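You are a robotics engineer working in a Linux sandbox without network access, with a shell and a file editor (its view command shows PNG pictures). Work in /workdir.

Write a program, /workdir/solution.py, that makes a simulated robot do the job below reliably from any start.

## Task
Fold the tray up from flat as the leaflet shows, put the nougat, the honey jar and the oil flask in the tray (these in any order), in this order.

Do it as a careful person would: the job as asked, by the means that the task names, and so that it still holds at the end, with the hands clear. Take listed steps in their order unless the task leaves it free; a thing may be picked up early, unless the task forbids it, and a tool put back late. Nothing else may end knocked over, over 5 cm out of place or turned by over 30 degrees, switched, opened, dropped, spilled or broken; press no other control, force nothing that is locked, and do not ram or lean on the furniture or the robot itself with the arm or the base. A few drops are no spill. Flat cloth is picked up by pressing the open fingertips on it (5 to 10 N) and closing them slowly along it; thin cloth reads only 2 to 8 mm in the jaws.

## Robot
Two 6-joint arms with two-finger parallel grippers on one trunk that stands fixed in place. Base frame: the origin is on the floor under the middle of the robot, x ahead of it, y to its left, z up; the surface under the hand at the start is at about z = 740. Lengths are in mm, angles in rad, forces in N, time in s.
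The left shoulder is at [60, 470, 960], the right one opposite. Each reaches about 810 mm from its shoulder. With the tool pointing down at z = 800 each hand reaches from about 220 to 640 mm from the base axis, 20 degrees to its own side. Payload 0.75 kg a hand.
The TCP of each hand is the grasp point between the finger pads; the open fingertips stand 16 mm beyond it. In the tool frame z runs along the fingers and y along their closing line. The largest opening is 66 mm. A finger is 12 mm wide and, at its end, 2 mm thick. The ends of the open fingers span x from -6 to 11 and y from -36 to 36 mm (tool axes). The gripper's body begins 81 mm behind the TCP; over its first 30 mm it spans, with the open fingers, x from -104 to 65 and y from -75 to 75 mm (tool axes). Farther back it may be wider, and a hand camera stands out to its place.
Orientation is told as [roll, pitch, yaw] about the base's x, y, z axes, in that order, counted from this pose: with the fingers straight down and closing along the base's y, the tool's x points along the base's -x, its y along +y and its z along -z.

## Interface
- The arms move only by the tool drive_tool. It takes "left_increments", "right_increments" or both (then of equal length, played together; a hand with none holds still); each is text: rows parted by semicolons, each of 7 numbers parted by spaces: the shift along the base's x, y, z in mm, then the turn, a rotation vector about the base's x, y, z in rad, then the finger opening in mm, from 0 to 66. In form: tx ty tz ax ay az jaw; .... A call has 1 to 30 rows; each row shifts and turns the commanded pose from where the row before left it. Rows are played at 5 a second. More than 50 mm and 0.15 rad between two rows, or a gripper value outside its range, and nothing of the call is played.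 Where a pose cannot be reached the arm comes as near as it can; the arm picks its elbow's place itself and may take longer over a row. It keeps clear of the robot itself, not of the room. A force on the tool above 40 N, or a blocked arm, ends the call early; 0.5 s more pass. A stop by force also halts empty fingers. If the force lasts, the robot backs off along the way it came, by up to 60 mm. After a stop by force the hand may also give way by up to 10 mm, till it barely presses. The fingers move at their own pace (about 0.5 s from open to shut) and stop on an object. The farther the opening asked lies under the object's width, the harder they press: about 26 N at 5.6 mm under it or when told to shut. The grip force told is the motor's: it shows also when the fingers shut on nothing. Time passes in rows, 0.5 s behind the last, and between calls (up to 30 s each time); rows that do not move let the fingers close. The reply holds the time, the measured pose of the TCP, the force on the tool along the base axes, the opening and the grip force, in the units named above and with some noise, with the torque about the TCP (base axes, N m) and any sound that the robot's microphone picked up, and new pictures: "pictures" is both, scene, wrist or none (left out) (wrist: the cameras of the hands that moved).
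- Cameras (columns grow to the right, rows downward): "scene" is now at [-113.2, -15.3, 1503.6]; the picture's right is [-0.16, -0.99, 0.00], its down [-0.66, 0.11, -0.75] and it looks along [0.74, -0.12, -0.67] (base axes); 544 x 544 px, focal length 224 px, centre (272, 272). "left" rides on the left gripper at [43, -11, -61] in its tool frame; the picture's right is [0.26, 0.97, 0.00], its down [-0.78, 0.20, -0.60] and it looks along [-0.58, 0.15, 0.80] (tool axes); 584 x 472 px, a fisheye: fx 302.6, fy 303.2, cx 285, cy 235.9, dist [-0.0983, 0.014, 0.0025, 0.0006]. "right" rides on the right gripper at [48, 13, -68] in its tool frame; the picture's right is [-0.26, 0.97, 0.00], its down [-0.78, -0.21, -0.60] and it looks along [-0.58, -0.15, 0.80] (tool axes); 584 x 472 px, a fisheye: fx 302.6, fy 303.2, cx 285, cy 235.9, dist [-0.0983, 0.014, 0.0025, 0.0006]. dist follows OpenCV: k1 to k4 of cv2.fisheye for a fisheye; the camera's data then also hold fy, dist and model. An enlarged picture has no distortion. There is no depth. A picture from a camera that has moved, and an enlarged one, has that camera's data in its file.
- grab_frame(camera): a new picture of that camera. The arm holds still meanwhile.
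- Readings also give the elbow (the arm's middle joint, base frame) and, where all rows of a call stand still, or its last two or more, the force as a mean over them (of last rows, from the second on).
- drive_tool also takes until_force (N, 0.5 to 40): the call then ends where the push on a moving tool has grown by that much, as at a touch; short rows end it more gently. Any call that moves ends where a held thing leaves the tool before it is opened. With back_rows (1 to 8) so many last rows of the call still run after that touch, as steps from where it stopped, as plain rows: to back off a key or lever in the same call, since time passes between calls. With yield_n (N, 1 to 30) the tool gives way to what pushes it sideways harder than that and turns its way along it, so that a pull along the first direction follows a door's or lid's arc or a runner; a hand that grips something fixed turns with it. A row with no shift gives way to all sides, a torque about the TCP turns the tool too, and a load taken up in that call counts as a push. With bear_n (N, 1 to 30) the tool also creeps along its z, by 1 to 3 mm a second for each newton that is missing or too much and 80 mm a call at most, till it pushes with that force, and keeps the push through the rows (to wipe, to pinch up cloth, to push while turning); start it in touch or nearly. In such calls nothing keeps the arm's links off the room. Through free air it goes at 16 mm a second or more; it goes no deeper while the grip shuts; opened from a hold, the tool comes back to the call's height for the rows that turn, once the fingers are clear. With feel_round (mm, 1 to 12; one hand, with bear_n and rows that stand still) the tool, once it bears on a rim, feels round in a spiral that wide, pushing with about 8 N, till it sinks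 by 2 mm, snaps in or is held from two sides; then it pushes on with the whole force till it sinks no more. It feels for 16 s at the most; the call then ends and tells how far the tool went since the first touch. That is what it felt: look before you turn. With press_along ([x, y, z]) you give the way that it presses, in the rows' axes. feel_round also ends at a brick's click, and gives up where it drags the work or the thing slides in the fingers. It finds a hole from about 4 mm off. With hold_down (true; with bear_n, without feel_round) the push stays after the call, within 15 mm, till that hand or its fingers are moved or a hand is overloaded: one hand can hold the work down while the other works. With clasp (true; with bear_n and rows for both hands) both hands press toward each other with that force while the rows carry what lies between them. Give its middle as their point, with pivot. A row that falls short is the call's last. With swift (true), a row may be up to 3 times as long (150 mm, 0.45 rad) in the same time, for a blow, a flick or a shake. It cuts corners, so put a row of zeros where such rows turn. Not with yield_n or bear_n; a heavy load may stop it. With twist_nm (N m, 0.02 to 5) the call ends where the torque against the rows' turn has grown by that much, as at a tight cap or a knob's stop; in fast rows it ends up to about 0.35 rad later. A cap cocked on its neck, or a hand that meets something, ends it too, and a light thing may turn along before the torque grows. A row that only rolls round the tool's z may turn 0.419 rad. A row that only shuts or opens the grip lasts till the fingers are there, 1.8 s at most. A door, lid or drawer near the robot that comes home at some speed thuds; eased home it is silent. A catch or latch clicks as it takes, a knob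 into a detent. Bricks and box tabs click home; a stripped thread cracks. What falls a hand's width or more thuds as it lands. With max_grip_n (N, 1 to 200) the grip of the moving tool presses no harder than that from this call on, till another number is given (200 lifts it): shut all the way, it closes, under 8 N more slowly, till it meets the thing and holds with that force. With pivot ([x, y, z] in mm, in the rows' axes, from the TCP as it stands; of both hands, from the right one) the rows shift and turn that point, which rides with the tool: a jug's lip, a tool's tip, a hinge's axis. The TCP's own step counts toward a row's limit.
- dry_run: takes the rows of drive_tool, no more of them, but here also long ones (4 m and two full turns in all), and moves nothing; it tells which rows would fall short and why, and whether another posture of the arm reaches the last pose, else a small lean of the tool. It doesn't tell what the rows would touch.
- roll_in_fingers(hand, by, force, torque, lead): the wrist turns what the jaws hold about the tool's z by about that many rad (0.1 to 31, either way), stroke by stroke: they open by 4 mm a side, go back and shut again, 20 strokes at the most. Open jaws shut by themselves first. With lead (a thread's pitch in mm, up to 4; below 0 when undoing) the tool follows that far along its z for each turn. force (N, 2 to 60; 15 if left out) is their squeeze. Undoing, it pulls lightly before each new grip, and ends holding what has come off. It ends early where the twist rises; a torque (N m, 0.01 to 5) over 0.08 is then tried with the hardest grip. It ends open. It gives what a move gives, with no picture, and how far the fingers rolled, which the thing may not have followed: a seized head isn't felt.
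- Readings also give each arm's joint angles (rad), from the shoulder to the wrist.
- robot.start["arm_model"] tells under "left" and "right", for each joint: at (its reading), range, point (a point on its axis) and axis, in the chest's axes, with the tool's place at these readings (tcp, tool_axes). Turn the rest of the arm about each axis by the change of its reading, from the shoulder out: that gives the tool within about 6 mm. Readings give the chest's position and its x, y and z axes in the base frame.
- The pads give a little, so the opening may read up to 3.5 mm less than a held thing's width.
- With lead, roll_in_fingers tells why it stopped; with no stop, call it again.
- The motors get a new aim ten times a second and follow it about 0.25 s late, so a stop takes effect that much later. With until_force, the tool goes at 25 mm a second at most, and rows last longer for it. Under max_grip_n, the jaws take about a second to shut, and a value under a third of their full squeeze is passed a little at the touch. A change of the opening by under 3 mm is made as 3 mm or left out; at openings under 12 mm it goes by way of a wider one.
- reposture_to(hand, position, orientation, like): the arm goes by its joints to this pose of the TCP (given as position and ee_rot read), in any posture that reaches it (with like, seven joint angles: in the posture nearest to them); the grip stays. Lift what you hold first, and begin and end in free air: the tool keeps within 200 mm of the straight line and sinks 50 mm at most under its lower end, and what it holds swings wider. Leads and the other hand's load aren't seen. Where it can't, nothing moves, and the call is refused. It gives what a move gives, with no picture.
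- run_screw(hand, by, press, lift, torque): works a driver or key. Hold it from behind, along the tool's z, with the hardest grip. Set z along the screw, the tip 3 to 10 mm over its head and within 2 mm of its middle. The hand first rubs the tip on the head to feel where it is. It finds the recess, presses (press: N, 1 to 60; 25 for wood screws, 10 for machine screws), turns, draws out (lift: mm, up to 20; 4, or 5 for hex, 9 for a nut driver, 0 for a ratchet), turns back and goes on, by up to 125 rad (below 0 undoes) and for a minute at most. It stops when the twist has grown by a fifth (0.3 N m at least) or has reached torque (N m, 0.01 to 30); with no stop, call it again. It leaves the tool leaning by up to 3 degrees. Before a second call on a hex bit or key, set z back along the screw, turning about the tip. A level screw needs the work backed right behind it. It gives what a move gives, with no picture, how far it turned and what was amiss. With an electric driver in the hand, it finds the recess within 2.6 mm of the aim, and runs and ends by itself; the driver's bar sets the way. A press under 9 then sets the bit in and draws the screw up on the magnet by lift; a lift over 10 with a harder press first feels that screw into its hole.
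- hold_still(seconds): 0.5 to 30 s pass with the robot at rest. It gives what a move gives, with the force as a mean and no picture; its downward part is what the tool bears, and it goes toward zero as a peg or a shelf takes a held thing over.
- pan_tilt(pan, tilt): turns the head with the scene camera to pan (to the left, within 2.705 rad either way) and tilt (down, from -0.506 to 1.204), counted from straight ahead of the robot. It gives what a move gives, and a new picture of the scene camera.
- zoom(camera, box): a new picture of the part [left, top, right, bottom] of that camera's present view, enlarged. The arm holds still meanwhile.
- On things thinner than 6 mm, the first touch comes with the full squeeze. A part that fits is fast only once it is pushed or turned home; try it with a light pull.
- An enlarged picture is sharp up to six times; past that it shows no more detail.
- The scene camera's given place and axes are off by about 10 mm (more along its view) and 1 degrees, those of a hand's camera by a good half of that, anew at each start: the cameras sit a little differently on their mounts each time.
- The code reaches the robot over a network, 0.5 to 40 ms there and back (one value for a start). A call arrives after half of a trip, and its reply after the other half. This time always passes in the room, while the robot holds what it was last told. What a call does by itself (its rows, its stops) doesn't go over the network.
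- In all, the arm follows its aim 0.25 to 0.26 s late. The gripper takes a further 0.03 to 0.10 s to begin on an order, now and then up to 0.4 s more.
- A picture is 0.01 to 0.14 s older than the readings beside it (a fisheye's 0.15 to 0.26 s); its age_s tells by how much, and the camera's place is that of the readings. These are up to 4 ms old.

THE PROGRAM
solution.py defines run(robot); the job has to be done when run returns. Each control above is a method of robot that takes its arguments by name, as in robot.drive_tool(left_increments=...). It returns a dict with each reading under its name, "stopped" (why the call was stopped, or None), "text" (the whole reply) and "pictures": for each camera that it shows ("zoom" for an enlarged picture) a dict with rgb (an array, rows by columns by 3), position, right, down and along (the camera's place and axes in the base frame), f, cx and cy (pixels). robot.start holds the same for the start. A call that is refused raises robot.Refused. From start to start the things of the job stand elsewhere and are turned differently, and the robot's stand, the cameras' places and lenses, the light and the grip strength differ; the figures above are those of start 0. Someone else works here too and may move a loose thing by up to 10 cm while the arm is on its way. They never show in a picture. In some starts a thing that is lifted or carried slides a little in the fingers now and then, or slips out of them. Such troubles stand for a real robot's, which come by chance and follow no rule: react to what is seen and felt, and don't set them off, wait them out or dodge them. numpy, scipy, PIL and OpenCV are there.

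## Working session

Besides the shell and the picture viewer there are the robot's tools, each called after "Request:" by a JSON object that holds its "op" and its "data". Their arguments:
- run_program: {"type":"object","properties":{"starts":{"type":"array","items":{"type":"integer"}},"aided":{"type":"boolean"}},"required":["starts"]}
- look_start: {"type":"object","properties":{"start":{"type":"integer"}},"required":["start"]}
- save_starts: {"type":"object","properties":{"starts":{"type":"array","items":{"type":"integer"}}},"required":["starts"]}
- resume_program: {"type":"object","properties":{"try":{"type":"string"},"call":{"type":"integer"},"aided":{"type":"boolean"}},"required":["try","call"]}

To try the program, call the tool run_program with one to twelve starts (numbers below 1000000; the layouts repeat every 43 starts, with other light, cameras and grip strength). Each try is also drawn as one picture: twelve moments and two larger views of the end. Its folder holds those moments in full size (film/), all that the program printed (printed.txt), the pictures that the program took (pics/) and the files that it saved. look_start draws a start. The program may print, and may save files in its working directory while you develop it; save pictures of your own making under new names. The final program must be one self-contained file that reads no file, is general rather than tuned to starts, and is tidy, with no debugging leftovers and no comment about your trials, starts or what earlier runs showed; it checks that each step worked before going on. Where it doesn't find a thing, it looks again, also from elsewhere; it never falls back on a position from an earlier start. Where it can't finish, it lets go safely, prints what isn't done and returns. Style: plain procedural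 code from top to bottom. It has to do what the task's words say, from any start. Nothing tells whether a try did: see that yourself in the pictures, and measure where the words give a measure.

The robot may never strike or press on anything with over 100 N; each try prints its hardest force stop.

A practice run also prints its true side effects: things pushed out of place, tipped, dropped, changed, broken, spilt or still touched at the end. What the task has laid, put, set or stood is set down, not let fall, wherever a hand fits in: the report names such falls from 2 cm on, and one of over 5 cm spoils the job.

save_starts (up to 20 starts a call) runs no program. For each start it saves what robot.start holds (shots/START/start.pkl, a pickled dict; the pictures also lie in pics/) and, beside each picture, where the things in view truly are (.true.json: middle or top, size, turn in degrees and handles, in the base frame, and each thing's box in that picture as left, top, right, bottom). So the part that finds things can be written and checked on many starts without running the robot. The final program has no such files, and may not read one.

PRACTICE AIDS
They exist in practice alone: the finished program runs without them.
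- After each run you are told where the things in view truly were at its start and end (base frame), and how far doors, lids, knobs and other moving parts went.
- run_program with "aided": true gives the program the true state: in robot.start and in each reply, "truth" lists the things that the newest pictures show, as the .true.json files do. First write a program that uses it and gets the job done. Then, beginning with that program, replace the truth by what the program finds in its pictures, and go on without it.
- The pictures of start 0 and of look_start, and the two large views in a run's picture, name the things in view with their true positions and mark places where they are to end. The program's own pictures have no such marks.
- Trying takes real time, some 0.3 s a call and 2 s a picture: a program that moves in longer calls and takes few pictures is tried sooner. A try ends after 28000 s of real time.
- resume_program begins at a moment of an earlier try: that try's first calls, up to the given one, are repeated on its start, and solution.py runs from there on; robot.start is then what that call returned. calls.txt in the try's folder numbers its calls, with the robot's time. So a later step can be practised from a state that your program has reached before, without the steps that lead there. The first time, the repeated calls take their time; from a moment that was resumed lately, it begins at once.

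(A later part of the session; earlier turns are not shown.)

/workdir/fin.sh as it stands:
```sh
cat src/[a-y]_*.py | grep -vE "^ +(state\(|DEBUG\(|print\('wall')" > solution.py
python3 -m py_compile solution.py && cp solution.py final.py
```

```bash
cd /workdir && ls && grep -B3 -A3 "passed its limit" runs/101_start4[457]/log.txt | cut -c1-400
```

```text
__pycache__
dev.py
ed.py
exp.py
exp_full.py
exp_right.py
exp_stages.py
fin.sh
final.py
lg.sh
mk.sh
mont.py
old
ortho.py
pics
runs
shots
show.sh
solution.py
src
start0
summ.py
t1.py
t10.py
t11.py
t12.py
t13.py
t2.py
t3.py
t4.py
t5.py
t6.py
t7.py
t8.py
t9.py
tl.py
tmp
runs/101_start44/log.txt-321 rock r n2 aim -75 -67 3 err -0.1 -0.2 -0.2 rot -0.9 0.1 0.8 F 0 2 -25 5 -6 -12| 5 -8 26 jaw 46 51.1 9 
runs/101_start44/log.txt-322 rock l n2 aim 72 -57 2 err 0.2 -0.3 -0.0 rot 1.2 1.0 1.7 F 0 2 -25 -6 -7 -9| -5 -7 20 jaw 46 58.4 11 
runs/101_start44/log.txt-322 rock r n2 aim -75 -67 3 err -0.1 0.1 -0.0 rot -0.7 0.1 0.9 F 0 2 -25 6 -7 -11| 7 -8 19 jaw 46 50.8 11 
runs/101_start44/log.txt:323 >   # 323 row 1 (right hand): the force on the tool passed its limit at 40 N (the re
runs/101_start44/log.txt-323 rock l n2 aim 72 -58 3 err 1.5 -2.1 0.7 rot 5.0 1.0 1.7 F 0 2 -25 -6 -8 -14| -1 -2 2 jaw 46 50.8 0 STOP
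runs/101_start44/log.txt-323 rock r n2 aim -76 -67 3 err 0.6 1.0 0.2 rot 3.2 0.1 1.1 F 0 2 -25 7 -7 -16| -1 2 0 jaw 46 50.8 13 STOP
runs/101_start44/log.txt-325 loosen_wall r n2 aim -74 -65 3 err 0.0 -0.4 -0.3 rot -0.3 0.1 -0.1 F 0 0 -16 7 -7 -16| -1 2 24 jaw 46 50.8 12 
--
runs/101_start45/log.txt-247 raise_wall l n1 aim 15 -23 3 err -0.0 -0.0 -0.7 rot -0.6 0.2 -0.4 F 0 4 -25 -1 -1 0| -3 -7 24 jaw 0 0.0 16 
runs/101_start45/log.txt-248 raise_wall r n1 aim -30 33 29 err -0.1 1.0 2.4 rot -0.4 -0.2 0.9 F -0 -4 -5 0 0 0| -13 16 20 jaw 52 53.1 4 
runs/101_start45/log.txt-248 raise_wall l n1 aim 15 -23 3 err -0.0 -0.1 -0.7 rot -0.4 0.3 -0.3 F 0 4 -25 -1 -1 -1| -2 -6 24 jaw 0 0.0 16 
runs/101_start45/log.txt:249 >   # 249 row 1 (left hand): the force on the tool passed its limit at 40 N (the rea
runs/101_start45/log.txt-249 raise_wall r n1 aim -30 32 28 err 1.3 -0.9 4.0 rot -0.3 -0.3 0.4 F 0 -4 -5 0 0 0| -0 -1 6 jaw 52 52.1 2 STOP
runs/101_start45/log.txt-249 raise_wall l n1 aim 15 -23 3 err 0.6 -0.5 0.4 rot -0.2 0.4 0.2 F 0 4 -25 -1 -1 -1| 3 1 5 jaw 0 0.0 0 STOP
runs/101_start45/log.txt-250 > top #250 t321 tip [-28  32  33] F [ 0 -1  4] w 52.1 N=140 LN=-11 RN=-11 | tray 381 -22 95 
--
runs/101_start47/log.txt-195 ease_off l n2 aim 72 91 6 err 0.1 0.2 0.3 rot 0.1 0.1 -0.0 F 0 0 -2 0 0 0| -2 -2 7 jaw 52 52.0 0 
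runs/101_start47/log.txt-196 ease_off l n2 aim 72 91 6 err 0.2 1.8 0.4 rot 0.1 -0.2 -0.1 F 0 0 0 | 2 0 8 jaw 56 55.7 0 
runs/101_start47/log.txt-197 loosen_wall r n2 aim -74 55 2 err 0.4 -1.5 0.3 rot -0.7 -0.3 0.6 F 0 0 -25 -1 1 4| -2 2 21 jaw 55 59.5 0 
runs/101_start47/log.txt:198 >   # 198 row 2 (right hand): the force on the tool passed its limit at 40 N (the re
runs/101_start47/log.txt-199 loosen_wall l n4 aim 75 57 8 err 0.7 5.6 -5.2 rot 6.0 -0.2 -1.3 F 0 0 0 | -1 1 1 jaw 66 65.8 0 STOP
runs/101_start47/log.txt-200 nip l n3 aim 76 63 2 err -1.2 -1.6 0.5 rot -0.6 0.3 -0.3 F 0 0 -8 0 0 0| -0 1 10 jaw 66 65.9 0 
runs/101_start47/log.txt-201 nip l n1 aim 74 61 2 err -0.2 -0.3 -0.0 rot -0.3 0.1 -0.6 F 0 0 -25 0 0 10| -1 0 21 jaw 66 65.4 0 
```

```bash
cd /workdir && wc -l src/* && cat src/f_walls.py
```

```text
  127 src/a_geometry.py
  303 src/b_estimate.py
  246 src/c_arms.py
  114 src/d_survey.py
  125 src/e_items.py
  221 src/f_walls.py
  285 src/g_ends.py
  283 src/h_carry.py
   46 src/i_run.py
 1750 total


# ---------------------------------------------------------------- the blank and its long walls

CORNERS = {LEFT: CORNER, RIGHT: CORNER}
ACROSS = np.array([0.0, 1.0, 0.0])
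FIRM = 25
TILT_NUDGES = (0, -0.6, 0.6, -1.2, 1.2, 0)


def stand_back(*hands):
    travel_both({hand: [goal([200 * SIDE[hand], 0, 200], leaning([SIDE[hand], 0], 15, -40 * SIDE[hand]))]
                 for hand in hands}, TIPS)


def slide_blank():
    """Draw the flat blank under two fingertips to where both arms reach all its sides."""
    across = 0 if abs(S.x[TRAY][0] - BENCH[0]) < 65 else 93 * np.sign(S.x[TRAY][0] - BENCH[0])
    square = spin([0, 0, BENCH[2] - S.x[TRAY][2]])
    for height in (70, 12):
        travel_both({hand: [goal([145 * side, across, height], square @ leaning([side, 0], 15, -50 * side), 0)]
                     for hand, side in SIDE.items()}, CORNERS)
    press(CORNERS, 14)
    for _ in range(4):
        start = S.x[TRAY].copy()
        shift, turn = np.r_[(BENCH - start)[:2], 0], BENCH[2] - start[2]
        if np.linalg.norm(shift) < 8 and abs(turn) < 0.035:
            break
        shares, ways = np.linspace(0, 1, int(max(np.linalg.norm(shift), abs(turn) * 170) / 8) + 3), {}
        for hand in HANDS:
            settle(hand)
            arm = aimed(hand, CORNER, TABLE)[0] - [*start[:2], 0]
            track = [[*start[:2], 0] + shift * share + spin([0, 0, turn * share]) @ arm for share in shares]
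            ways[hand] = [goal(b, force=4.5 * unit(b - a) + [0, 0, -9]) for a, b in zip(track, track[1:])]
            ways[hand].append(goal(force=[0, 0, -9]))
        before = [where(hand, CORNER, TABLE)[0][:2] for hand in HANDS]
        slid = drive(ways, CORNERS, 20, TABLE)
        after = [where(hand, CORNER, TABLE)[0][:2] for hand in HANDS]
        turn = np.arctan2(*(after[0] - after[1])[::-1]) - np.arctan2(*(before[0] - before[1])[::-1])
        middle = np.mean(after, 0) + spin([0, 0, turn])[:2, :2] @ (start[:2] - np.mean(before, 0))
        assume(TRAY, [*middle, start[2] + turn], [6, 6, 0.04])
        for hand in HANDS:
            look(hand)
        if not slid or max(abs(where(hand, CORNER)[0][1]) for hand in HANDS) > 102:
            break
    for hand in HANDS:
        rise(hand, 70)
    tray_may_have_moved()


def astride(hand, out, tilt=0, lean=22):
    """Tool axes that close along an outward direction of the tray, with their top tilted that way."""
    square = leaning([SIDE[hand], 0], lean, -90 * SIDE[hand]) if out[1] else leaning([1, 0], 0)
    return spin(np.cross([0, 0, 1], out) * np.radians(tilt)) @ square


def hold_down(hand, u, v, axes, newtons=FIRM):
    travel(hand, [goal([u, v, max(75, aimed(hand)[0][2])], axes, 0), goal([u, v, 14])], CORNER)
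    press({hand: CORNER}, newtons)


def grip_force(hand):
    return S.reply[hand + "_gripper_force"]


def inner_tip(hand, out):
    return fingertip(astride(hand, out), -out, width(hand))


def nip(hand, out, edge, tilt):
    """Bear on the card with the inner fingertip and, with that one at rest, close the outer one on the card's edge."""
    inner = inner_tip(hand, out)
    press({hand: inner}, FIRM)
    settle(hand)
    at = aimed(hand, inner)[0]
    gap = edge - out @ at - 1
    work(hand, [goal(at - out * (width(hand) - gap) / 2, jaw=gap - 1, rows=3), goal()], inner, max_grip_n=13)
    bear({hand: inner})
    work(hand, [goal(axes=astride(hand, out, 1), jaw=gap - 4.5, rows=3)], inner_tip(hand, out))
    bear({hand: inner_tip(hand, out)})
    work(hand, [goal(jaw=gap - 8, rows=3), goal(axes=astride(hand, out, tilt), rows=3)], inner_tip(hand, out))
    bear({hand: inner_tip(hand, out)})
    return grip_force(hand) > 3


def rock(tilts, out, by):
    """Tilt the nipping hands inward about their inner fingertips to bend the card up; tells if it stayed nipped."""
    for tilt in range(4, by + 1, 4):
        for hand in tilts:
            settle(hand)
            feel(hand)
        drive({hand: [goal(axes=astride(hand, out, first - tilt), jaw=46, force=[0, 0, -FIRM] - 2 * out, rows=2)]
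               for hand, first in tilts.items()}, {hand: inner_tip(hand, out) for hand in tilts}, 6)
    wait(4)
    return min(grip_force(hand) for hand in tilts) > 3


def ease_off(hand):
    """Stop pressing before the jaws open, or they would drag the card along."""
    settle(hand)
    work(hand, [goal(force=[0, 0, -2], rows=2)])
    if felt(hand)[2] > 12:
        travel(hand, [goal(aimed(hand)[0] + [0, 0, (felt(hand)[2] - 5) / 3], rows=2)])
    work(hand, [goal(jaw=width(hand) + 4, force=NO_FORCE, rows=2)])


def let_go(hand, aside=0):
    """Open the jaws and rise; a fingertip that is wedged in a crease comes out by first sliding aside along it."""
    ease_off(hand)
    at = aimed(hand)[0] + [0, 0, 3]
    travel(hand, [goal(at, jaw=width(hand) + 25, rows=3)])
    if aside:
        travel(hand, [goal(at + [aside * SIDE[hand], 0, aside / 2])], step=4)
    rise(hand, 100)
    tray_may_have_moved(4)


def lean_on(hand, newtons):
    """Bear down on what the jaws hold."""
    settle(hand)
    S.order[hand].force, S.order[hand].trim = np.array([0.0, 0, -newtons]), np.array([0.0, 0, newtons])
    bear({hand: TIP})


def loosen_wall(side, nudge):
    """Bend a long wall up from flat, far enough for it to stay clear of the table.

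    Each hand stands astride the wall, nips it between its edge and the base, and rocks it up. A nip on the flat edge
    lasts for a few degrees only, so the hands take turns until both have a finger well below the edge.
    """
    out, edge = np.array([0.0, side, 0]), HALF_WIDTH + WALL_HEIGHT
    axes = {LEFT: astride(LEFT, out, 3 + nudge), RIGHT: astride(RIGHT, out, 2 + nudge)}
    inner = {hand: fingertip(axes[hand], -out) for hand in HANDS}
    at = {hand: np.array([75 * SIDE[hand], 57 * side, 0]) for hand in HANDS}
    travel_both({hand: [goal(at[hand] + [0, 0, 90], axes[hand], OPEN), goal(at[hand] + [0, 0, 35])]
                 for hand in HANDS}, inner)
    for hand in HANDS:
        look(hand)
    for hand in HANDS:
        arrive(hand, at[hand] + [0, 0, 9], axes[hand], inner[hand], 2)
    held = nip(LEFT, out, edge, -4) and nip(RIGHT, out, edge, 1)
    if held:
        ease_off(LEFT)
        work(RIGHT, [goal(axes=astride(RIGHT, out, -3), rows=2)], inner_tip(RIGHT, out))
        travel(LEFT, [goal(at[LEFT] + [0, 0, 8], jaw=OPEN, rows=2), goal(axes=astride(LEFT, out, 1.5 + nudge))],
               inner[LEFT])
        held = nip(LEFT, out, edge, 1) and rock({LEFT: 1, RIGHT: -3}, out, 24)
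    settle(RIGHT)
    work(RIGHT, [goal(force=[0, 0, -16], rows=2)], inner_tip(RIGHT, out))
    let_go(LEFT, 22)
    state('left off')
    hold_down(LEFT, 20, -20 * side, astride(LEFT, out, lean=30), 20)
    let_go(RIGHT, 22)
    rise(LEFT, 90)
    assume([crease(WALL[side])], 17, 5)
    state('loose %s' % held)
    return held


def behind_edge(angle, radius, depth=10):
    """Where a fingertip holds a flap at this angle, with depth of it below the edge: outward and up from the crease."""
    turn, slope = np.radians(angle), np.radians(max(angle, 85))
    edge = radius * np.array([np.cos(turn), np.sin(turn)]) + 1.5 * np.array([np.sin(turn), 1 - np.cos(turn)])
    return edge - depth * np.array([np.cos(slope), np.sin(slope)])


def raise_wall(side, top):
    """Hook a loosened long wall with the right hand's outer finger and bend it far past upright, so that it stays."""
    out = np.array([0.0, side, 0])
    axes = astride(RIGHT, out, lean=28)
    outer = fingertip(axes, out, 52)

    def on_arc(angle, newtons, clear=0):
        reach, up = behind_edge(angle, WALL_HEIGHT, 10 if clear == 0 else 13)
        slope = np.radians(max(angle, 70))
        return goal(np.array([-30, side * (HALF_WIDTH + reach + clear), max(up, 5)]),
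                    force=newtons * np.array([0, -side * np.sin(slope), np.cos(slope)]))

    travel(RIGHT, [goal([-75, 126 * side, 75], axes, 52)], outer)
    look(RIGHT)
    hold_down(LEFT, 20, -20 * side, astride(LEFT, out, lean=30))
    look(RIGHT)
    first = S.x[crease(WALL[side])]
    start = on_arc(first, 0, 8).at
    travel(RIGHT, [goal([*start[:2], 75]), goal(start + [0, 0, 8])], outer)
    arrive(RIGHT, start, axes, outer, 2)
    work(RIGHT, [on_arc(first, 3), on_arc(first + 3, 5)], outer)
    stages = (35, 50, 70, 90, 110, 122, 128, 134, 138, *range(140, 156, 2))
    for angle in [stage for stage in stages if first + 8 < stage <= top] + [top]:
        drive({RIGHT: [on_arc(angle, 6)], LEFT: [goal(force=[0, 4 * side, -FIRM])]}, {RIGHT: outer, LEFT: CORNER}, 6)
        if np.linalg.norm(felt(RIGHT)) > 30 or S.stopped:
            break
        insist(RIGHT)
        feel(LEFT)
    wait(6)
    state('top',RIGHT,outer)
    drive({RIGHT: [on_arc(back, 0) for back in np.linspace(angle, 65, 9)], LEFT: [goal(force=[0, 0, -FIRM])]},
          {RIGHT: outer, LEFT: CORNER}, 12)
    rise(RIGHT, 90)
    rise(LEFT, 90)
    state('back',RIGHT,outer)


def view_end(hand):
    travel(hand, [goal([205 * SIDE[hand], 0, 125], astride(hand, ACROSS, lean=15), OPEN)])
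    tray_may_have_moved()
    for index in WALL.values():
        S.cov[crease(index), crease(index)] += 4 ** 2
    return photograph(hand)


def fold_wall(side, top):
    angle = 0
    for nudge in TILT_NUDGES:
        if angle > 9 or loosen_wall(side, nudge):
            raise_wall(side, top)
        angle = recognise(view_end(RIGHT), WALL[side], [80, 0, 14, 28, 42, 56], 6)[0]
        print('wall', round(angle))
        if angle > 66:
            return
    raise Trouble("a long wall does not stand up")
```

```bash
cd /workdir && cat src/c_arms.py
```

```text
# ---------------------------------------------------------------- moving the arms

DEADBAND = np.array([2.2, 11.0, 6.8, 2.7, 3.2, 2.5]) / 1000
STIFFNESS = np.array([78, 275, 255, 65, 160, 40.0]) * 1000
NO_FORCE = np.zeros(3)
TIPS = {LEFT: TIP, RIGHT: TIP}


def start_arms():
    """An arm's order is the joint angles it is to reach, plus what it takes to beat friction and to press."""
    S.carrying, S.clicks = None, 0
    S.arm = {hand: arm_model(hand) for hand in HANDS}
    S.order = {hand: SimpleNamespace(q=read_joints(hand), slack=np.zeros(6), load=np.zeros(6), extra=np.zeros(6),
                                     force=NO_FORCE, trim=NO_FORCE, jaw=OPEN) for hand in HANDS}


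def settle(hand, free=False):
    """Take the place where the arm has come to rest for its aim."""
    order, q = S.order[hand], read_joints(hand)
    beyond = order.q + order.slack + order.load + order.extra - q
    order.q, order.slack, order.extra = q, np.clip(beyond, -DEADBAND, DEADBAND), np.zeros(6)
    order.load, order.force = (np.zeros(6), NO_FORCE) if free else (beyond - order.slack, order.force)


def insist(hand):
    """Keep up the push with which the arm has come to rest, so that its next move makes good what it fell short."""
    order, q = S.order[hand], read_joints(hand)
    order.q, order.extra = q, order.extra + order.q - q


def pose_at(hand, q, point=TIP, frame=None):
    origin, turn = frame or tray_frame()
    place, axes, _ = forward(hand, q + S.x[OFFSETS[hand]])
    return turn.T @ (place + axes @ point - origin), turn.T @ axes


def where(hand, point=TIP, frame=None):
    return pose_at(hand, read_joints(hand), point, frame)


def aimed(hand, point=TIP, frame=None):
    return pose_at(hand, S.order[hand].q, point, frame)


def reaches(hand, at, axes, point=TIP, frame=None, bend=-2):
    """Whether the arm takes this pose with room to spare in all its joints, and its wrist bent by so much at least."""
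    (origin, turn), arm = frame or tray_frame(), S.arm[hand]
    place = origin + turn @ (at - axes @ point)
    q = inverse(hand, place, turn @ axes, arm.at)
    margins = np.minimum(q - arm.limits[:, 0], arm.limits[:, 1] - q) - [0.3, 0.1, 0.1, 0.5, 0.2, 0.3]
    return np.linalg.norm(forward(hand, q)[0] - place) < 1 and margins.min() > 0 and q[2] > 0.6 and q[4] > bend


def within_reach(hand, at, axes):
    """A goal in the air over the tray, drawn toward the hand's shoulder as far as need be."""
    (origin, turn), at = tray_frame(), np.array(at, float)
    shoulder = turn.T @ (S.arm[hand].points[1] - origin)
    for _ in range(20):
        if reaches(hand, at, axes) and (origin + turn @ at)[0] < 520:
            break
        at += 15 * unit((shoulder - at) * [1, 1, 0])
    return goal(at, axes, OPEN)


def goal(at=None, axes=None, jaw=None, force=None, rows=1):
    return SimpleNamespace(at=at, axes=axes, jaw=jaw, force=force, rows=rows)


def joint_path(hand, goals, point, step, frame):
    """For each row on the way through these goals: the joint angles, the opening and the force to press with."""
    origin, turn = frame or tray_frame()
    order, offsets, path = S.order[hand], S.x[OFFSETS[hand]], []
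    (at, axes), jaw, force, q = aimed(hand, point, frame), order.jaw, turn.T @ order.force, order.q
    for target in goals:
        shift = np.zeros(3) if target.at is None else target.at - at
        twist = np.zeros(3) if target.axes is None else spin_of(target.axes @ axes.T)
        gain = np.zeros(3) if target.force is None else target.force - force
        jaw = jaw if target.jaw is None else float(np.clip(target.jaw, 0, OPEN))
        count = int(max(target.rows, np.ceil(np.linalg.norm(shift) / step), np.ceil(np.linalg.norm(twist) / 0.09)))
        for _ in range(count):
            at, axes, force = at + shift / count, spin(twist / count) @ axes, force + gain / count
            q = inverse(hand, origin + turn @ (at - axes @ point), turn @ axes, q + offsets) - offsets
            path.append((q, jaw, turn @ force))
    return path


def increments(hand, path, point):
    order, rows = S.order[hand], []
    place, axes, _ = forward(hand, order.q + order.slack + order.load + order.extra)
    for q, jaw, force in path:
        _, tool, jacobian = forward(hand, q)
        order.slack = np.clip(order.slack + 12 * (q - order.q), -DEADBAND, DEADBAND)
        order.trim = order.trim * min(1, np.linalg.norm(force) / (np.linalg.norm(order.force) + 1e-6))
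        push = force + order.trim
        order.load = jacobian.T @ np.r_[push, np.cross(tool @ point, push)] / STIFFNESS
        order.q, order.jaw, order.force = q, jaw, force
        order.extra = order.extra * (1 if np.linalg.norm(force) > 0.01 else 0.5)
        p, r, _ = forward(hand, q + order.slack + order.load + order.extra)
        rows.append(np.r_[p - place, spin_of(r @ axes.T), jaw])
        place, axes = p, r
    return np.array(rows)


def as_text(rows):
    return "; ".join(" ".join("%.5f" % value for value in row) for row in rows)


def play(paths, points, options):
    """Send the hands along their paths; tells how many steps were played before a stop, which slackens both hands."""
    rows = {hand: increments(hand, path, points[hand]) for hand, path in paths.items()}
    parts = np.max([np.linalg.norm(r[:, :6].reshape(-1, 2, 3), axis=2) / [45, 0.14] for r in rows.values()], (0, 2))
    parts = parts.astype(int) + 1
    rows = {hand: np.repeat(np.c_[r[:, :6] / parts[:, None], r[:, 6]], parts, 0) for hand, r in rows.items()}
    for first in range(0, parts.sum(), 30):
        texts = {hand + "_increments": as_text(r[first:first + 30]) for hand, r in rows.items()}
        listen(S.robot.drive_tool(**texts, **options))
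        if S.reply["stopped"]:
            for hand, order in S.order.items():
                order.q, order.slack, order.load, order.extra = read_joints(hand), *np.zeros((3, 6))
                order.force = NO_FORCE if hand in paths else order.force
            row = re.search(r"row (\d+)", S.reply["stopped"])
            return np.searchsorted(np.cumsum(parts), first + (int(row[1]) if row else 1))
    return len(parts)


def drive(ways, points, step, frame=None, **options):
    """Play the hands' goals together, past a stop for card that leaves the jaws; tells if nothing else stopped them."""
    paths = {hand: joint_path(hand, goals, points[hand], step, frame) for hand, goals in ways.items()}
    count, done = max(len(path) for path in paths.values()), 0
    for _ in range(4):
        done += play({hand: (path + path[-1:] * count)[done:count] for hand, path in paths.items()}, points, options)
        S.stopped = S.reply["stopped"] or ""
        for hand in set(HANDS) - set(ways):
            if S.stopped and S.order[hand].force.any():
                play({hand: joint_path(hand, [goal(rows=2)], TIP, step, frame)}, TIPS, {})
        if S.carrying or "left the tool" not in S.stopped:
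            break
    return not S.stopped


def listen(reply):
    S.reply = reply
    S.clicks += reply["text"].lower().count("click")


def wait(seconds=0.5):
    listen(S.robot.hold_still(seconds=seconds))


def work(hand, goals, point=TIP, step=6, frame=None, **options):
    """Move one hand that may be touching something."""
    return drive({hand: goals}, {hand: point}, step, frame, **options)


def travel(hand, goals, point=TIP, step=25, frame=None, **options):
    """Move one hand that ends in free air."""
    done = work(hand, goals, point, step, frame, **options)
    settle(hand, free=True)
    return done


def travel_both(ways, points, step=25, frame=None):
    done = drive(ways, points, step, frame)
    for hand in ways:
        settle(hand, free=True)
    return done


def arrive(hand, at, axes, point=TIP, within=1.5, frame=None):
    """Bring a free hand to a pose in as many corrections as it takes."""
    for _ in range(4):
        travel(hand, [goal(at, axes)], point, 12, frame)
        if np.linalg.norm(where(hand, point, frame)[0] - at) < within or np.linalg.norm(felt(hand)) > 18:
            break


def feel(hand):
    """Trim the push of a hand that bears on the table by what it reads; tells whether it was about right."""
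    order = S.order[hand]
    excess = felt(hand) + order.force
    sideways = excess[:2] * max(0, 1 - 6 / (np.linalg.norm(excess[:2]) + 1e-9))
    order.trim = np.clip(order.trim + np.clip(np.r_[0.5 * sideways, 0.8 * excess[2]], -7, 7), -25, 25)
    return abs(excess[2]) < 2.5 and np.linalg.norm(sideways) < 4


def bear(points, floor=-20):
    for _ in range(5):
        if all([feel(hand) for hand in points]) or any(where(hand)[0][2] < floor for hand in points):
            break
        drive({hand: [goal()] for hand in points}, points, 4)


def press(points, newtons, height=CARD):
    """Set the fingertips, which hover just above the card, down on it and bear on it."""
    drive({hand: [goal(np.r_[aimed(hand, point)[0][:2], height - 1], rows=2), goal(force=[0, 0, -0.3 * newtons])]
           for hand, point in points.items()}, points, 4)
    for hand in points:
        settle(hand)
        S.order[hand].force, S.order[hand].trim = np.array([0, 0, -newtons]), np.array([0, 0, 0.7 * newtons])
    bear(points, height - 8 if height > CARD else -20)


def rise(hand, height, jaw=None, frame=None):
    settle(hand)
    at = aimed(hand, frame=frame)[0]
    travel(hand, [goal(force=NO_FORCE), goal(at + [0, 0, 6], rows=2),
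                  goal(np.r_[at[:2], max(height, at[2] + 6)], jaw=jaw)], frame=frame)


def leaning(toward, degrees, yaw=0):
    """Tool axes in the tray's frame: closing along u, turned by yaw, its top leaning toward a direction."""
    return spin(np.cross([0, 0, 1], unit([*toward, 0])) * np.radians(degrees)) @ about(2, yaw - 90) @ DOWN


def pointing(yaw, lean):
    """Tool axes over the table whose fingers close level and slant from straight down toward a heading."""
    return about(2, yaw) @ about(1, -lean) @ DOWN


def fingertip(axes, toward, gap=OPEN):
    """The low corner of that fingertip which lies farther along a direction."""
    return CORNER + [0, np.sign(axes[:, 1] @ toward) * (gap / 2 + 0.5), 0]


def felt(hand):
    return np.array(S.reply[hand + "_wrist_force"])


def width(hand):
    return S.reply[hand + "_width"]


def photograph(camera):
    wait()
    reply = S.robot.grab_frame(camera=camera)
    S.clicks += reply["text"].lower().count("click")
    picture = balanced(reply["pictures"][camera], camera)
    if camera in HANDS:
        picture["joints"] = read_joints(camera)
    return picture


def look(camera):
    return learn_from(photograph(camera))
```

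```bash
cd /workdir && sh lg.sh 101_start47 188 202 2>&1 | cut -c1-220; echo; sh lg.sh 101_start44 312 332 2>&1 | cut -c1-220; echo; sh lg.sh 101_start45 238 256 | cut -c1-220; cat lg.sh
```

```text
188 nip r n1 aim -74 56 3 err -0.2 -0.2 -0.2 rot -0.3 -0.1 0.2 F 0 0 -25 0 0 4| 2 -2 24 jaw 66 65.9 0 
189 nip r n4 aim -74 54 2 err 0.1 1.3 -0.1 rot 0.1 -0.1 -0.0 F 0 0 -25 0 0 3| -4 5 26 jaw 62 65.4 9 
190 nip r n3 aim -74 55 2 err 0.1 1.3 0.1 rot 0.1 -0.1 0.0 F 0 0 -25 -0 0 4| -6 5 24 jaw 58 65.3 12 
191 nip r n6 aim -74 55 2 err 0.1 1.1 0.1 rot 0.2 -0.3 0.1 F 0 0 -25 -1 1 3| -4 3 29 jaw 55 65.3 12 
192 nip r n1 aim -74 55 2 err 0.1 1.2 0.1 rot 0.2 -0.1 0.1 F 0 0 -25 -1 1 6| -4 4 21 jaw 55 65.3 12 
193 nip r n1 aim -74 55 2 err 0.1 1.2 0.0 rot 0.1 -0.1 0.2 F 0 0 -25 -1 1 2| -3 2 29 jaw 55 65.3 12 
194 nip r n1 aim -74 55 2 err 0.2 1.1 0.1 rot 0.2 -0.1 0.1 F 0 0 -25 -1 1 5| -5 3 23 jaw 55 65.3 12 
195 ease_off l n2 aim 72 91 6 err 0.1 0.2 0.3 rot 0.1 0.1 -0.0 F 0 0 -2 0 0 0| -2 -2 7 jaw 52 52.0 0 
196 ease_off l n2 aim 72 91 6 err 0.2 1.8 0.4 rot 0.1 -0.2 -0.1 F 0 0 0 | 2 0 8 jaw 56 55.7 0 
197 loosen_wall r n2 aim -74 55 2 err 0.4 -1.5 0.3 rot -0.7 -0.3 0.6 F 0 0 -25 -1 1 4| -2 2 21 jaw 55 59.5 0 
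198 >   # 198 row 2 (right hand): the force on the tool passed its limit at 40 N (the re
199 loosen_wall l n4 aim 75 57 8 err 0.7 5.6 -5.2 rot 6.0 -0.2 -1.3 F 0 0 0 | -1 1 1 jaw 66 65.8 0 STOP
200 nip l n3 aim 76 63 2 err -1.2 -1.6 0.5 rot -0.6 0.3 -0.3 F 0 0 -8 0 0 0| -0 1 10 jaw 66 65.9 0 
201 nip l n1 aim 74 61 2 err -0.2 -0.3 -0.0 rot -0.3 0.1 -0.6 F 0 0 -25 0 0 10| -1 0 21 jaw 66 65.4 0 
202 nip l n1 aim 74 61 2 err -0.2 -0.3 -0.1 rot -0.3 0.3 -0.8 F 0 0 -25 0 0 7| -1 -1 25 jaw 66 65.4 0 

312 nip l n4 aim 71 -55 2 err 0.5 0.3 0.1 rot 0.3 -0.1 0.1 F 0 0 -25 1 1 4| -7 -9 16 jaw 61 61.2 1 
313 nip l n1 aim 71 -55 2 err 0.5 0.3 0.0 rot 0.2 0.0 0.2 F 0 0 -25 -0 -1 -3| -7 -7 19 jaw 61 61.2 2 
314 nip l n1 aim 71 -55 2 err 0.4 0.2 -0.1 rot 0.2 0.1 0.3 F 0 0 -25 -2 -2 -8| -5 -8 29 jaw 61 61.2 2 
315 nip l n1 aim 71 -55 2 err 0.4 0.2 -0.1 rot 0.2 0.1 0.4 F 0 0 -25 -3 -4 -5| -4 -3 24 jaw 61 61.2 2 
316 nip l n3 aim 71 -58 2 err 0.4 0.3 -0.0 rot 1.2 0.0 1.8 F 0 0 -25 -3 -4 -6| -4 -6 26 jaw 57 60.9 10 
317 nip l n6 aim 71 -58 2 err 0.4 0.4 -0.1 rot 1.1 -0.0 1.8 F 0 0 -25 -3 -4 -6| -4 -5 24 jaw 54 60.9 12 
318 rock l n2 aim 72 -57 2 err -0.2 0.4 0.2 rot 1.0 0.4 1.8 F 0 2 -25 -3 -4 -8| -5 -6 28 jaw 46 60.5 12 
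318 rock r n2 aim -73 -58 3 err -0.2 0.1 0.3 rot -0.4 -0.2 -1.0 F 0 2 -25 3 -4 -7| 6 -9 26 jaw 46 60.2 12 
319 rock l n2 aim 72 -57 2 err 0.1 0.2 0.3 rot 1.2 0.4 1.8 F 0 2 -25 -3 -4 -6| -5 -8 23 jaw 46 60.2 13 
319 rock r n2 aim -73 -58 3 err -0.9 -1.2 -0.3 rot -0.7 -0.1 -0.1 F 0 2 -25 4 -5 -6| 5 -6 20 jaw 46 57.0 11 
320 rock l n2 aim 72 -57 2 err -0.2 0.3 0.1 rot 1.1 0.8 1.9 F 0 2 -25 -4 -5 -8| -8 -9 24 jaw 46 59.8 12 
320 rock r n2 aim -74 -61 3 err -1.0 -2.9 -0.7 rot -1.5 0.2 0.9 F 0 2 -25 4 -5 -10| 6 -9 22 jaw 46 51.1 9 
321 rock l n2 aim 72 -57 3 err -0.1 0.1 -0.1 rot 1.4 0.9 2.0 F 0 2 -25 -5 -7 -9| -6 -8 25 jaw 46 59.8 10 
321 rock r n2 aim -75 -67 3 err -0.1 -0.2 -0.2 rot -0.9 0.1 0.8 F 0 2 -25 5 -6 -12| 5 -8 26 jaw 46 51.1 9 
322 rock l n2 aim 72 -57 2 err 0.2 -0.3 -0.0 rot 1.2 1.0 1.7 F 0 2 -25 -6 -7 -9| -5 -7 20 jaw 46 58.4 11 
322 rock r n2 aim -75 -67 3 err -0.1 0.1 -0.0 rot -0.7 0.1 0.9 F 0 2 -25 6 -7 -11| 7 -8 19 jaw 46 50.8 11 
323 >   # 323 row 1 (right hand): the force on the tool passed its limit at 40 N (the re
323 rock l n2 aim 72 -58 3 err 1.5 -2.1 0.7 rot 5.0 1.0 1.7 F 0 2 -25 -6 -8 -14| -1 -2 2 jaw 46 50.8 0 STOP
323 rock r n2 aim -76 -67 3 err 0.6 1.0 0.2 rot 3.2 0.1 1.1 F 0 2 -25 7 -7 -16| -1 2 0 jaw 46 50.8 13 STOP
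325 loosen_wall r n2 aim -74 -65 3 err 0.0 -0.4 -0.3 rot -0.3 0.1 -0.1 F 0 0 -16 7 -7 -16| -1 2 24 jaw 46 50.8 12 
326 ease_off l n2 aim 69 -88 16 err 0.8 -0.5 -1.8 rot 0.1 -0.0 0.6 F 0 0 -2 -6 -8 -14| 1 2 9 jaw 46 46.9 2 
327 ease_off l n2 aim 69 -88 16 err 0.7 -0.3 -1.6 rot 0.3 -0.2 0.5 F 0 0 0 | -2 -1 -1 jaw 51 50.8 0 
328 let_go l n3 aim 69 -88 19 err 0.9 -1.1 -3.0 rot 0.3 -0.0 0.4 F 0 0 0 | -5 -6 -2 jaw 66 65.5 0 
329 let_go l n7 aim 91 -88 30 err -2.4 3.1 -2.3 rot 0.3 0.1 -0.1 F 0 0 0 | -5 -5 -4 jaw 66 65.8 0 
330 rise l n6 aim 88 -85 100 err 0.2 -2.4 -0.3 rot -0.1 0.1 0.5 F 0 0 0 | 0 -1 -4 jaw 66 65.8 0 
330 > left off #330 t404  F=28 | tray 385 -4 92 
331 hold_down l n10 aim 20 20 14 err -2.2 -0.7 9.2 rot -0.5 0.4 0.5 F 0 0 0 | 3 2 2 jaw 0 0.0 0 
332 hold_down l n7 aim 18 19 2 err 0.3 -0.2 1.1 rot -0.3 0.2 -0.3 F 0 0 -6 0 0 0| 9 5 15 jaw 0 0.0 0 

238 raise_wall r n3 aim -30 110 21 err 0.7 2.9 -4.2 rot 0.2 0.8 0.8 F 0 -6 2 0 0 0| -2 7 -4 jaw 52 52.8 4 
238 raise_wall l n1 aim 15 -23 3 err -0.2 -0.1 -0.7 rot -0.3 0.4 -0.2 F 0 4 -25 0 0 1| -7 -9 25 jaw 0 0.0 16 
239 raise_wall r n4 aim -30 101 31 err 0.7 1.5 -1.2 rot 0.1 -0.1 0.1 F 0 -6 2 0 0 0| -1 7 -6 jaw 52 52.8 3 
239 raise_wall l n1 aim 15 -23 3 err -0.1 -0.0 -0.7 rot -0.3 0.3 -0.2 F 0 4 -25 -1 -1 1| -4 -6 24 jaw 0 0.0 16 
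240 raise_wall r n4 aim -30 85 41 err 0.5 -3.6 2.2 rot -0.1 -0.6 -0.4 F 0 -6 2 0 0 0| -2 8 -3 jaw 52 52.5 2 
240 raise_wall l n1 aim 15 -23 3 err -0.2 0.1 -0.7 rot -0.4 0.3 -0.4 F 0 4 -25 -1 -1 -0| -4 -6 26 jaw 0 0.0 16 
241 raise_wall r n3 aim -30 68 45 err 0.3 -0.0 1.6 rot -0.2 0.1 0.0 F 0 -6 0 0 0 0| -3 9 0 jaw 52 52.5 3 
241 raise_wall l n1 aim 15 -23 3 err -0.1 0.0 -0.6 rot -0.5 0.3 -0.3 F 0 4 -25 -1 -1 1| -3 -4 25 jaw 0 0.0 16 
242 raise_wall r n3 aim -30 53 43 err 0.6 -1.5 1.6 rot 0.3 -0.1 -0.6 F 0 -6 -2 0 0 0| -3 9 4 jaw 52 52.5 2 
242 raise_wall l n1 aim 15 -23 3 err -0.2 0.0 -0.6 rot -0.5 0.3 -0.3 F 0 4 -25 -1 -1 1| -4 -6 25 jaw 0 0.0 16 
243 raise_wall r n2 aim -30 45 39 err 0.6 -1.3 1.0 rot -0.0 -0.2 -0.6 F 0 -5 -3 0 0 0| -2 6 6 jaw 52 52.1 2 
243 raise_wall l n1 aim 15 -23 3 err -0.2 0.0 -0.6 rot -0.5 0.3 -0.3 F 0 4 -25 -1 -1 0| -3 -5 25 jaw 0 0.0 16 
244 raise_wall r n1 aim -30 41 36 err 0.4 -1.6 0.6 rot -0.0 -0.1 -0.2 F 0 -5 -4 0 0 0| -1 6 6 jaw 52 52.1 1 
244 raise_wall l n1 aim 15 -23 3 err -0.2 0.0 -0.6 rot -0.5 0.3 -0.3 F 0 4 -25 -1 -1 0| -5 -6 26 jaw 0 0.0 17 
245 raise_wall r n1 aim -30 38 34 err -0.4 0.1 -0.6 rot -0.0 0.0 -0.1 F -0 -4 -4 0 0 0| -1 6 8 jaw 52 52.1 1 
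245 raise_wall l n1 aim 15 -23 3 err -0.0 -0.0 -0.6 rot -0.5 0.2 -0.4 F 0 4 -25 -1 -1 1| -1 -5 25 jaw 0 0.0 16 
246 raise_wall r n1 aim -30 35 32 err -0.6 1.5 0.4 rot -0.0 -0.1 0.6 F 0 -4 -4 0 0 0| -2 7 9 jaw 52 52.1 2 
246 raise_wall l n1 aim 15 -23 3 err -0.0 -0.0 -0.6 rot -0.5 0.2 -0.4 F 0 4 -25 -1 -1 1| -2 -3 24 jaw 0 0.0 16 
247 raise_wall r n1 aim -30 34 30 err -0.6 1.9 1.4 rot -0.1 -0.1 0.6 F -0 -4 -5 0 0 0| -7 11 14 jaw 52 52.8 3 
247 raise_wall l n1 aim 15 -23 3 err -0.0 -0.0 -0.7 rot -0.6 0.2 -0.4 F 0 4 -25 -1 -1 0| -3 -7 24 jaw 0 0.0 16 
248 raise_wall r n1 aim -30 33 29 err -0.1 1.0 2.4 rot -0.4 -0.2 0.9 F -0 -4 -5 0 0 0| -13 16 20 jaw 52 53.1 4 
248 raise_wall l n1 aim 15 -23 3 err -0.0 -0.1 -0.7 rot -0.4 0.3 -0.3 F 0 4 -25 -1 -1 -1| -2 -6 24 jaw 0 0.0 16 
249 >   # 249 row 1 (left hand): the force on the tool passed its limit at 40 N (the rea
249 raise_wall r n1 aim -30 32 28 err 1.3 -0.9 4.0 rot -0.3 -0.3 0.4 F 0 -4 -5 0 0 0| -0 -1 6 jaw 52 52.1 2 STOP
249 raise_wall l n1 aim 15 -23 3 err 0.6 -0.5 0.4 rot -0.2 0.4 0.2 F 0 4 -25 -1 -1 -1| 3 1 5 jaw 0 0.0 0 STOP
250 > top #250 t321 tip [-28  32  33] F [ 0 -1  4] w 52.1 N=140 LN=-11 RN=-11 | tray 381 -22 95 
251 raise_wall r n9 aim -30 89 39 err -2.6 1.1 -3.1 rot 0.2 0.4 0.0 F 0 0 0 | 5 -5 -5 jaw 52 51.8 0 
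251 raise_wall l n1 aim 15 -23 3 err -0.5 -0.4 -1.2 rot -0.3 0.1 -0.0 F 0 0 -25 -1 -1 -1| -3 -2 23 jaw 0 0.0 0 
252 rise r n5 aim -28 64 90 err 0.1 0.6 -1.9 rot 0.2 0.4 -0.2 F 0 0 0 | 0 0 -4 jaw 52 51.8 0 
253 rise l n7 aim 10 -23 90 err 0.2 -1.1 -8.8 rot 0.2 -0.5 0.0 F 0 0 0 | -0 -0 -5 jaw 0 0.0 0 
253 > back #253 t327 tip [-32  91  86] F [ 0  0 -5] w 51.8 N=82 LN=-1 RN=-1 | tray 381 -21 95 
254 view_end r n8 aim -205 0 125 err 0.4 -0.5 3.5 rot 0.3 -0.3 0.4 F 0 0 0 | -0 -0 -4 jaw 66 65.7 0 
256 recognise 0 [    0. -3578. -3787. -3692. -3271. -2486.]
256 learn right 176 [ 2.8  2.2 -0. ] [ 0.   0.1 -0.1] [ 2.  1. -0.  0. -0. -0.  0.  0.  0.  0.  0.  0.]
256 > wall 82
256 > CHECKPOINT near 256
f=$(find runs/$1* -name log.txt|head -1); awk -v a=$2 -v b=$3 '$1>=a && $1<=b' $f
```

```bash
cd /workdir && sh fin.sh && python3 tmp/lint.py; cp solution.py old/final_102.py; wc -l solution.py; grep -n "state(\|truth\|open(\|CHECKPOINT\|print(" solution.py; awk 'length>120' solution.py | wc -l
```

```text
unused global run
unused in match score
undefined set()
1723 solution.py
1408:def footprint(item):
1414:    return min(np.maximum(np.linalg.norm(points[:, :2] - other.at, axis=1) - footprint(other),
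1595:            if other is not item and np.linalg.norm(at - other.at) < footprint(other) + 85]
1720:        print("Done: the tray is folded, and the nougat, the honey jar and the oil flask are in it.")
1722:        print("Not done: %s (%s)." % (undone, trouble))
0
```

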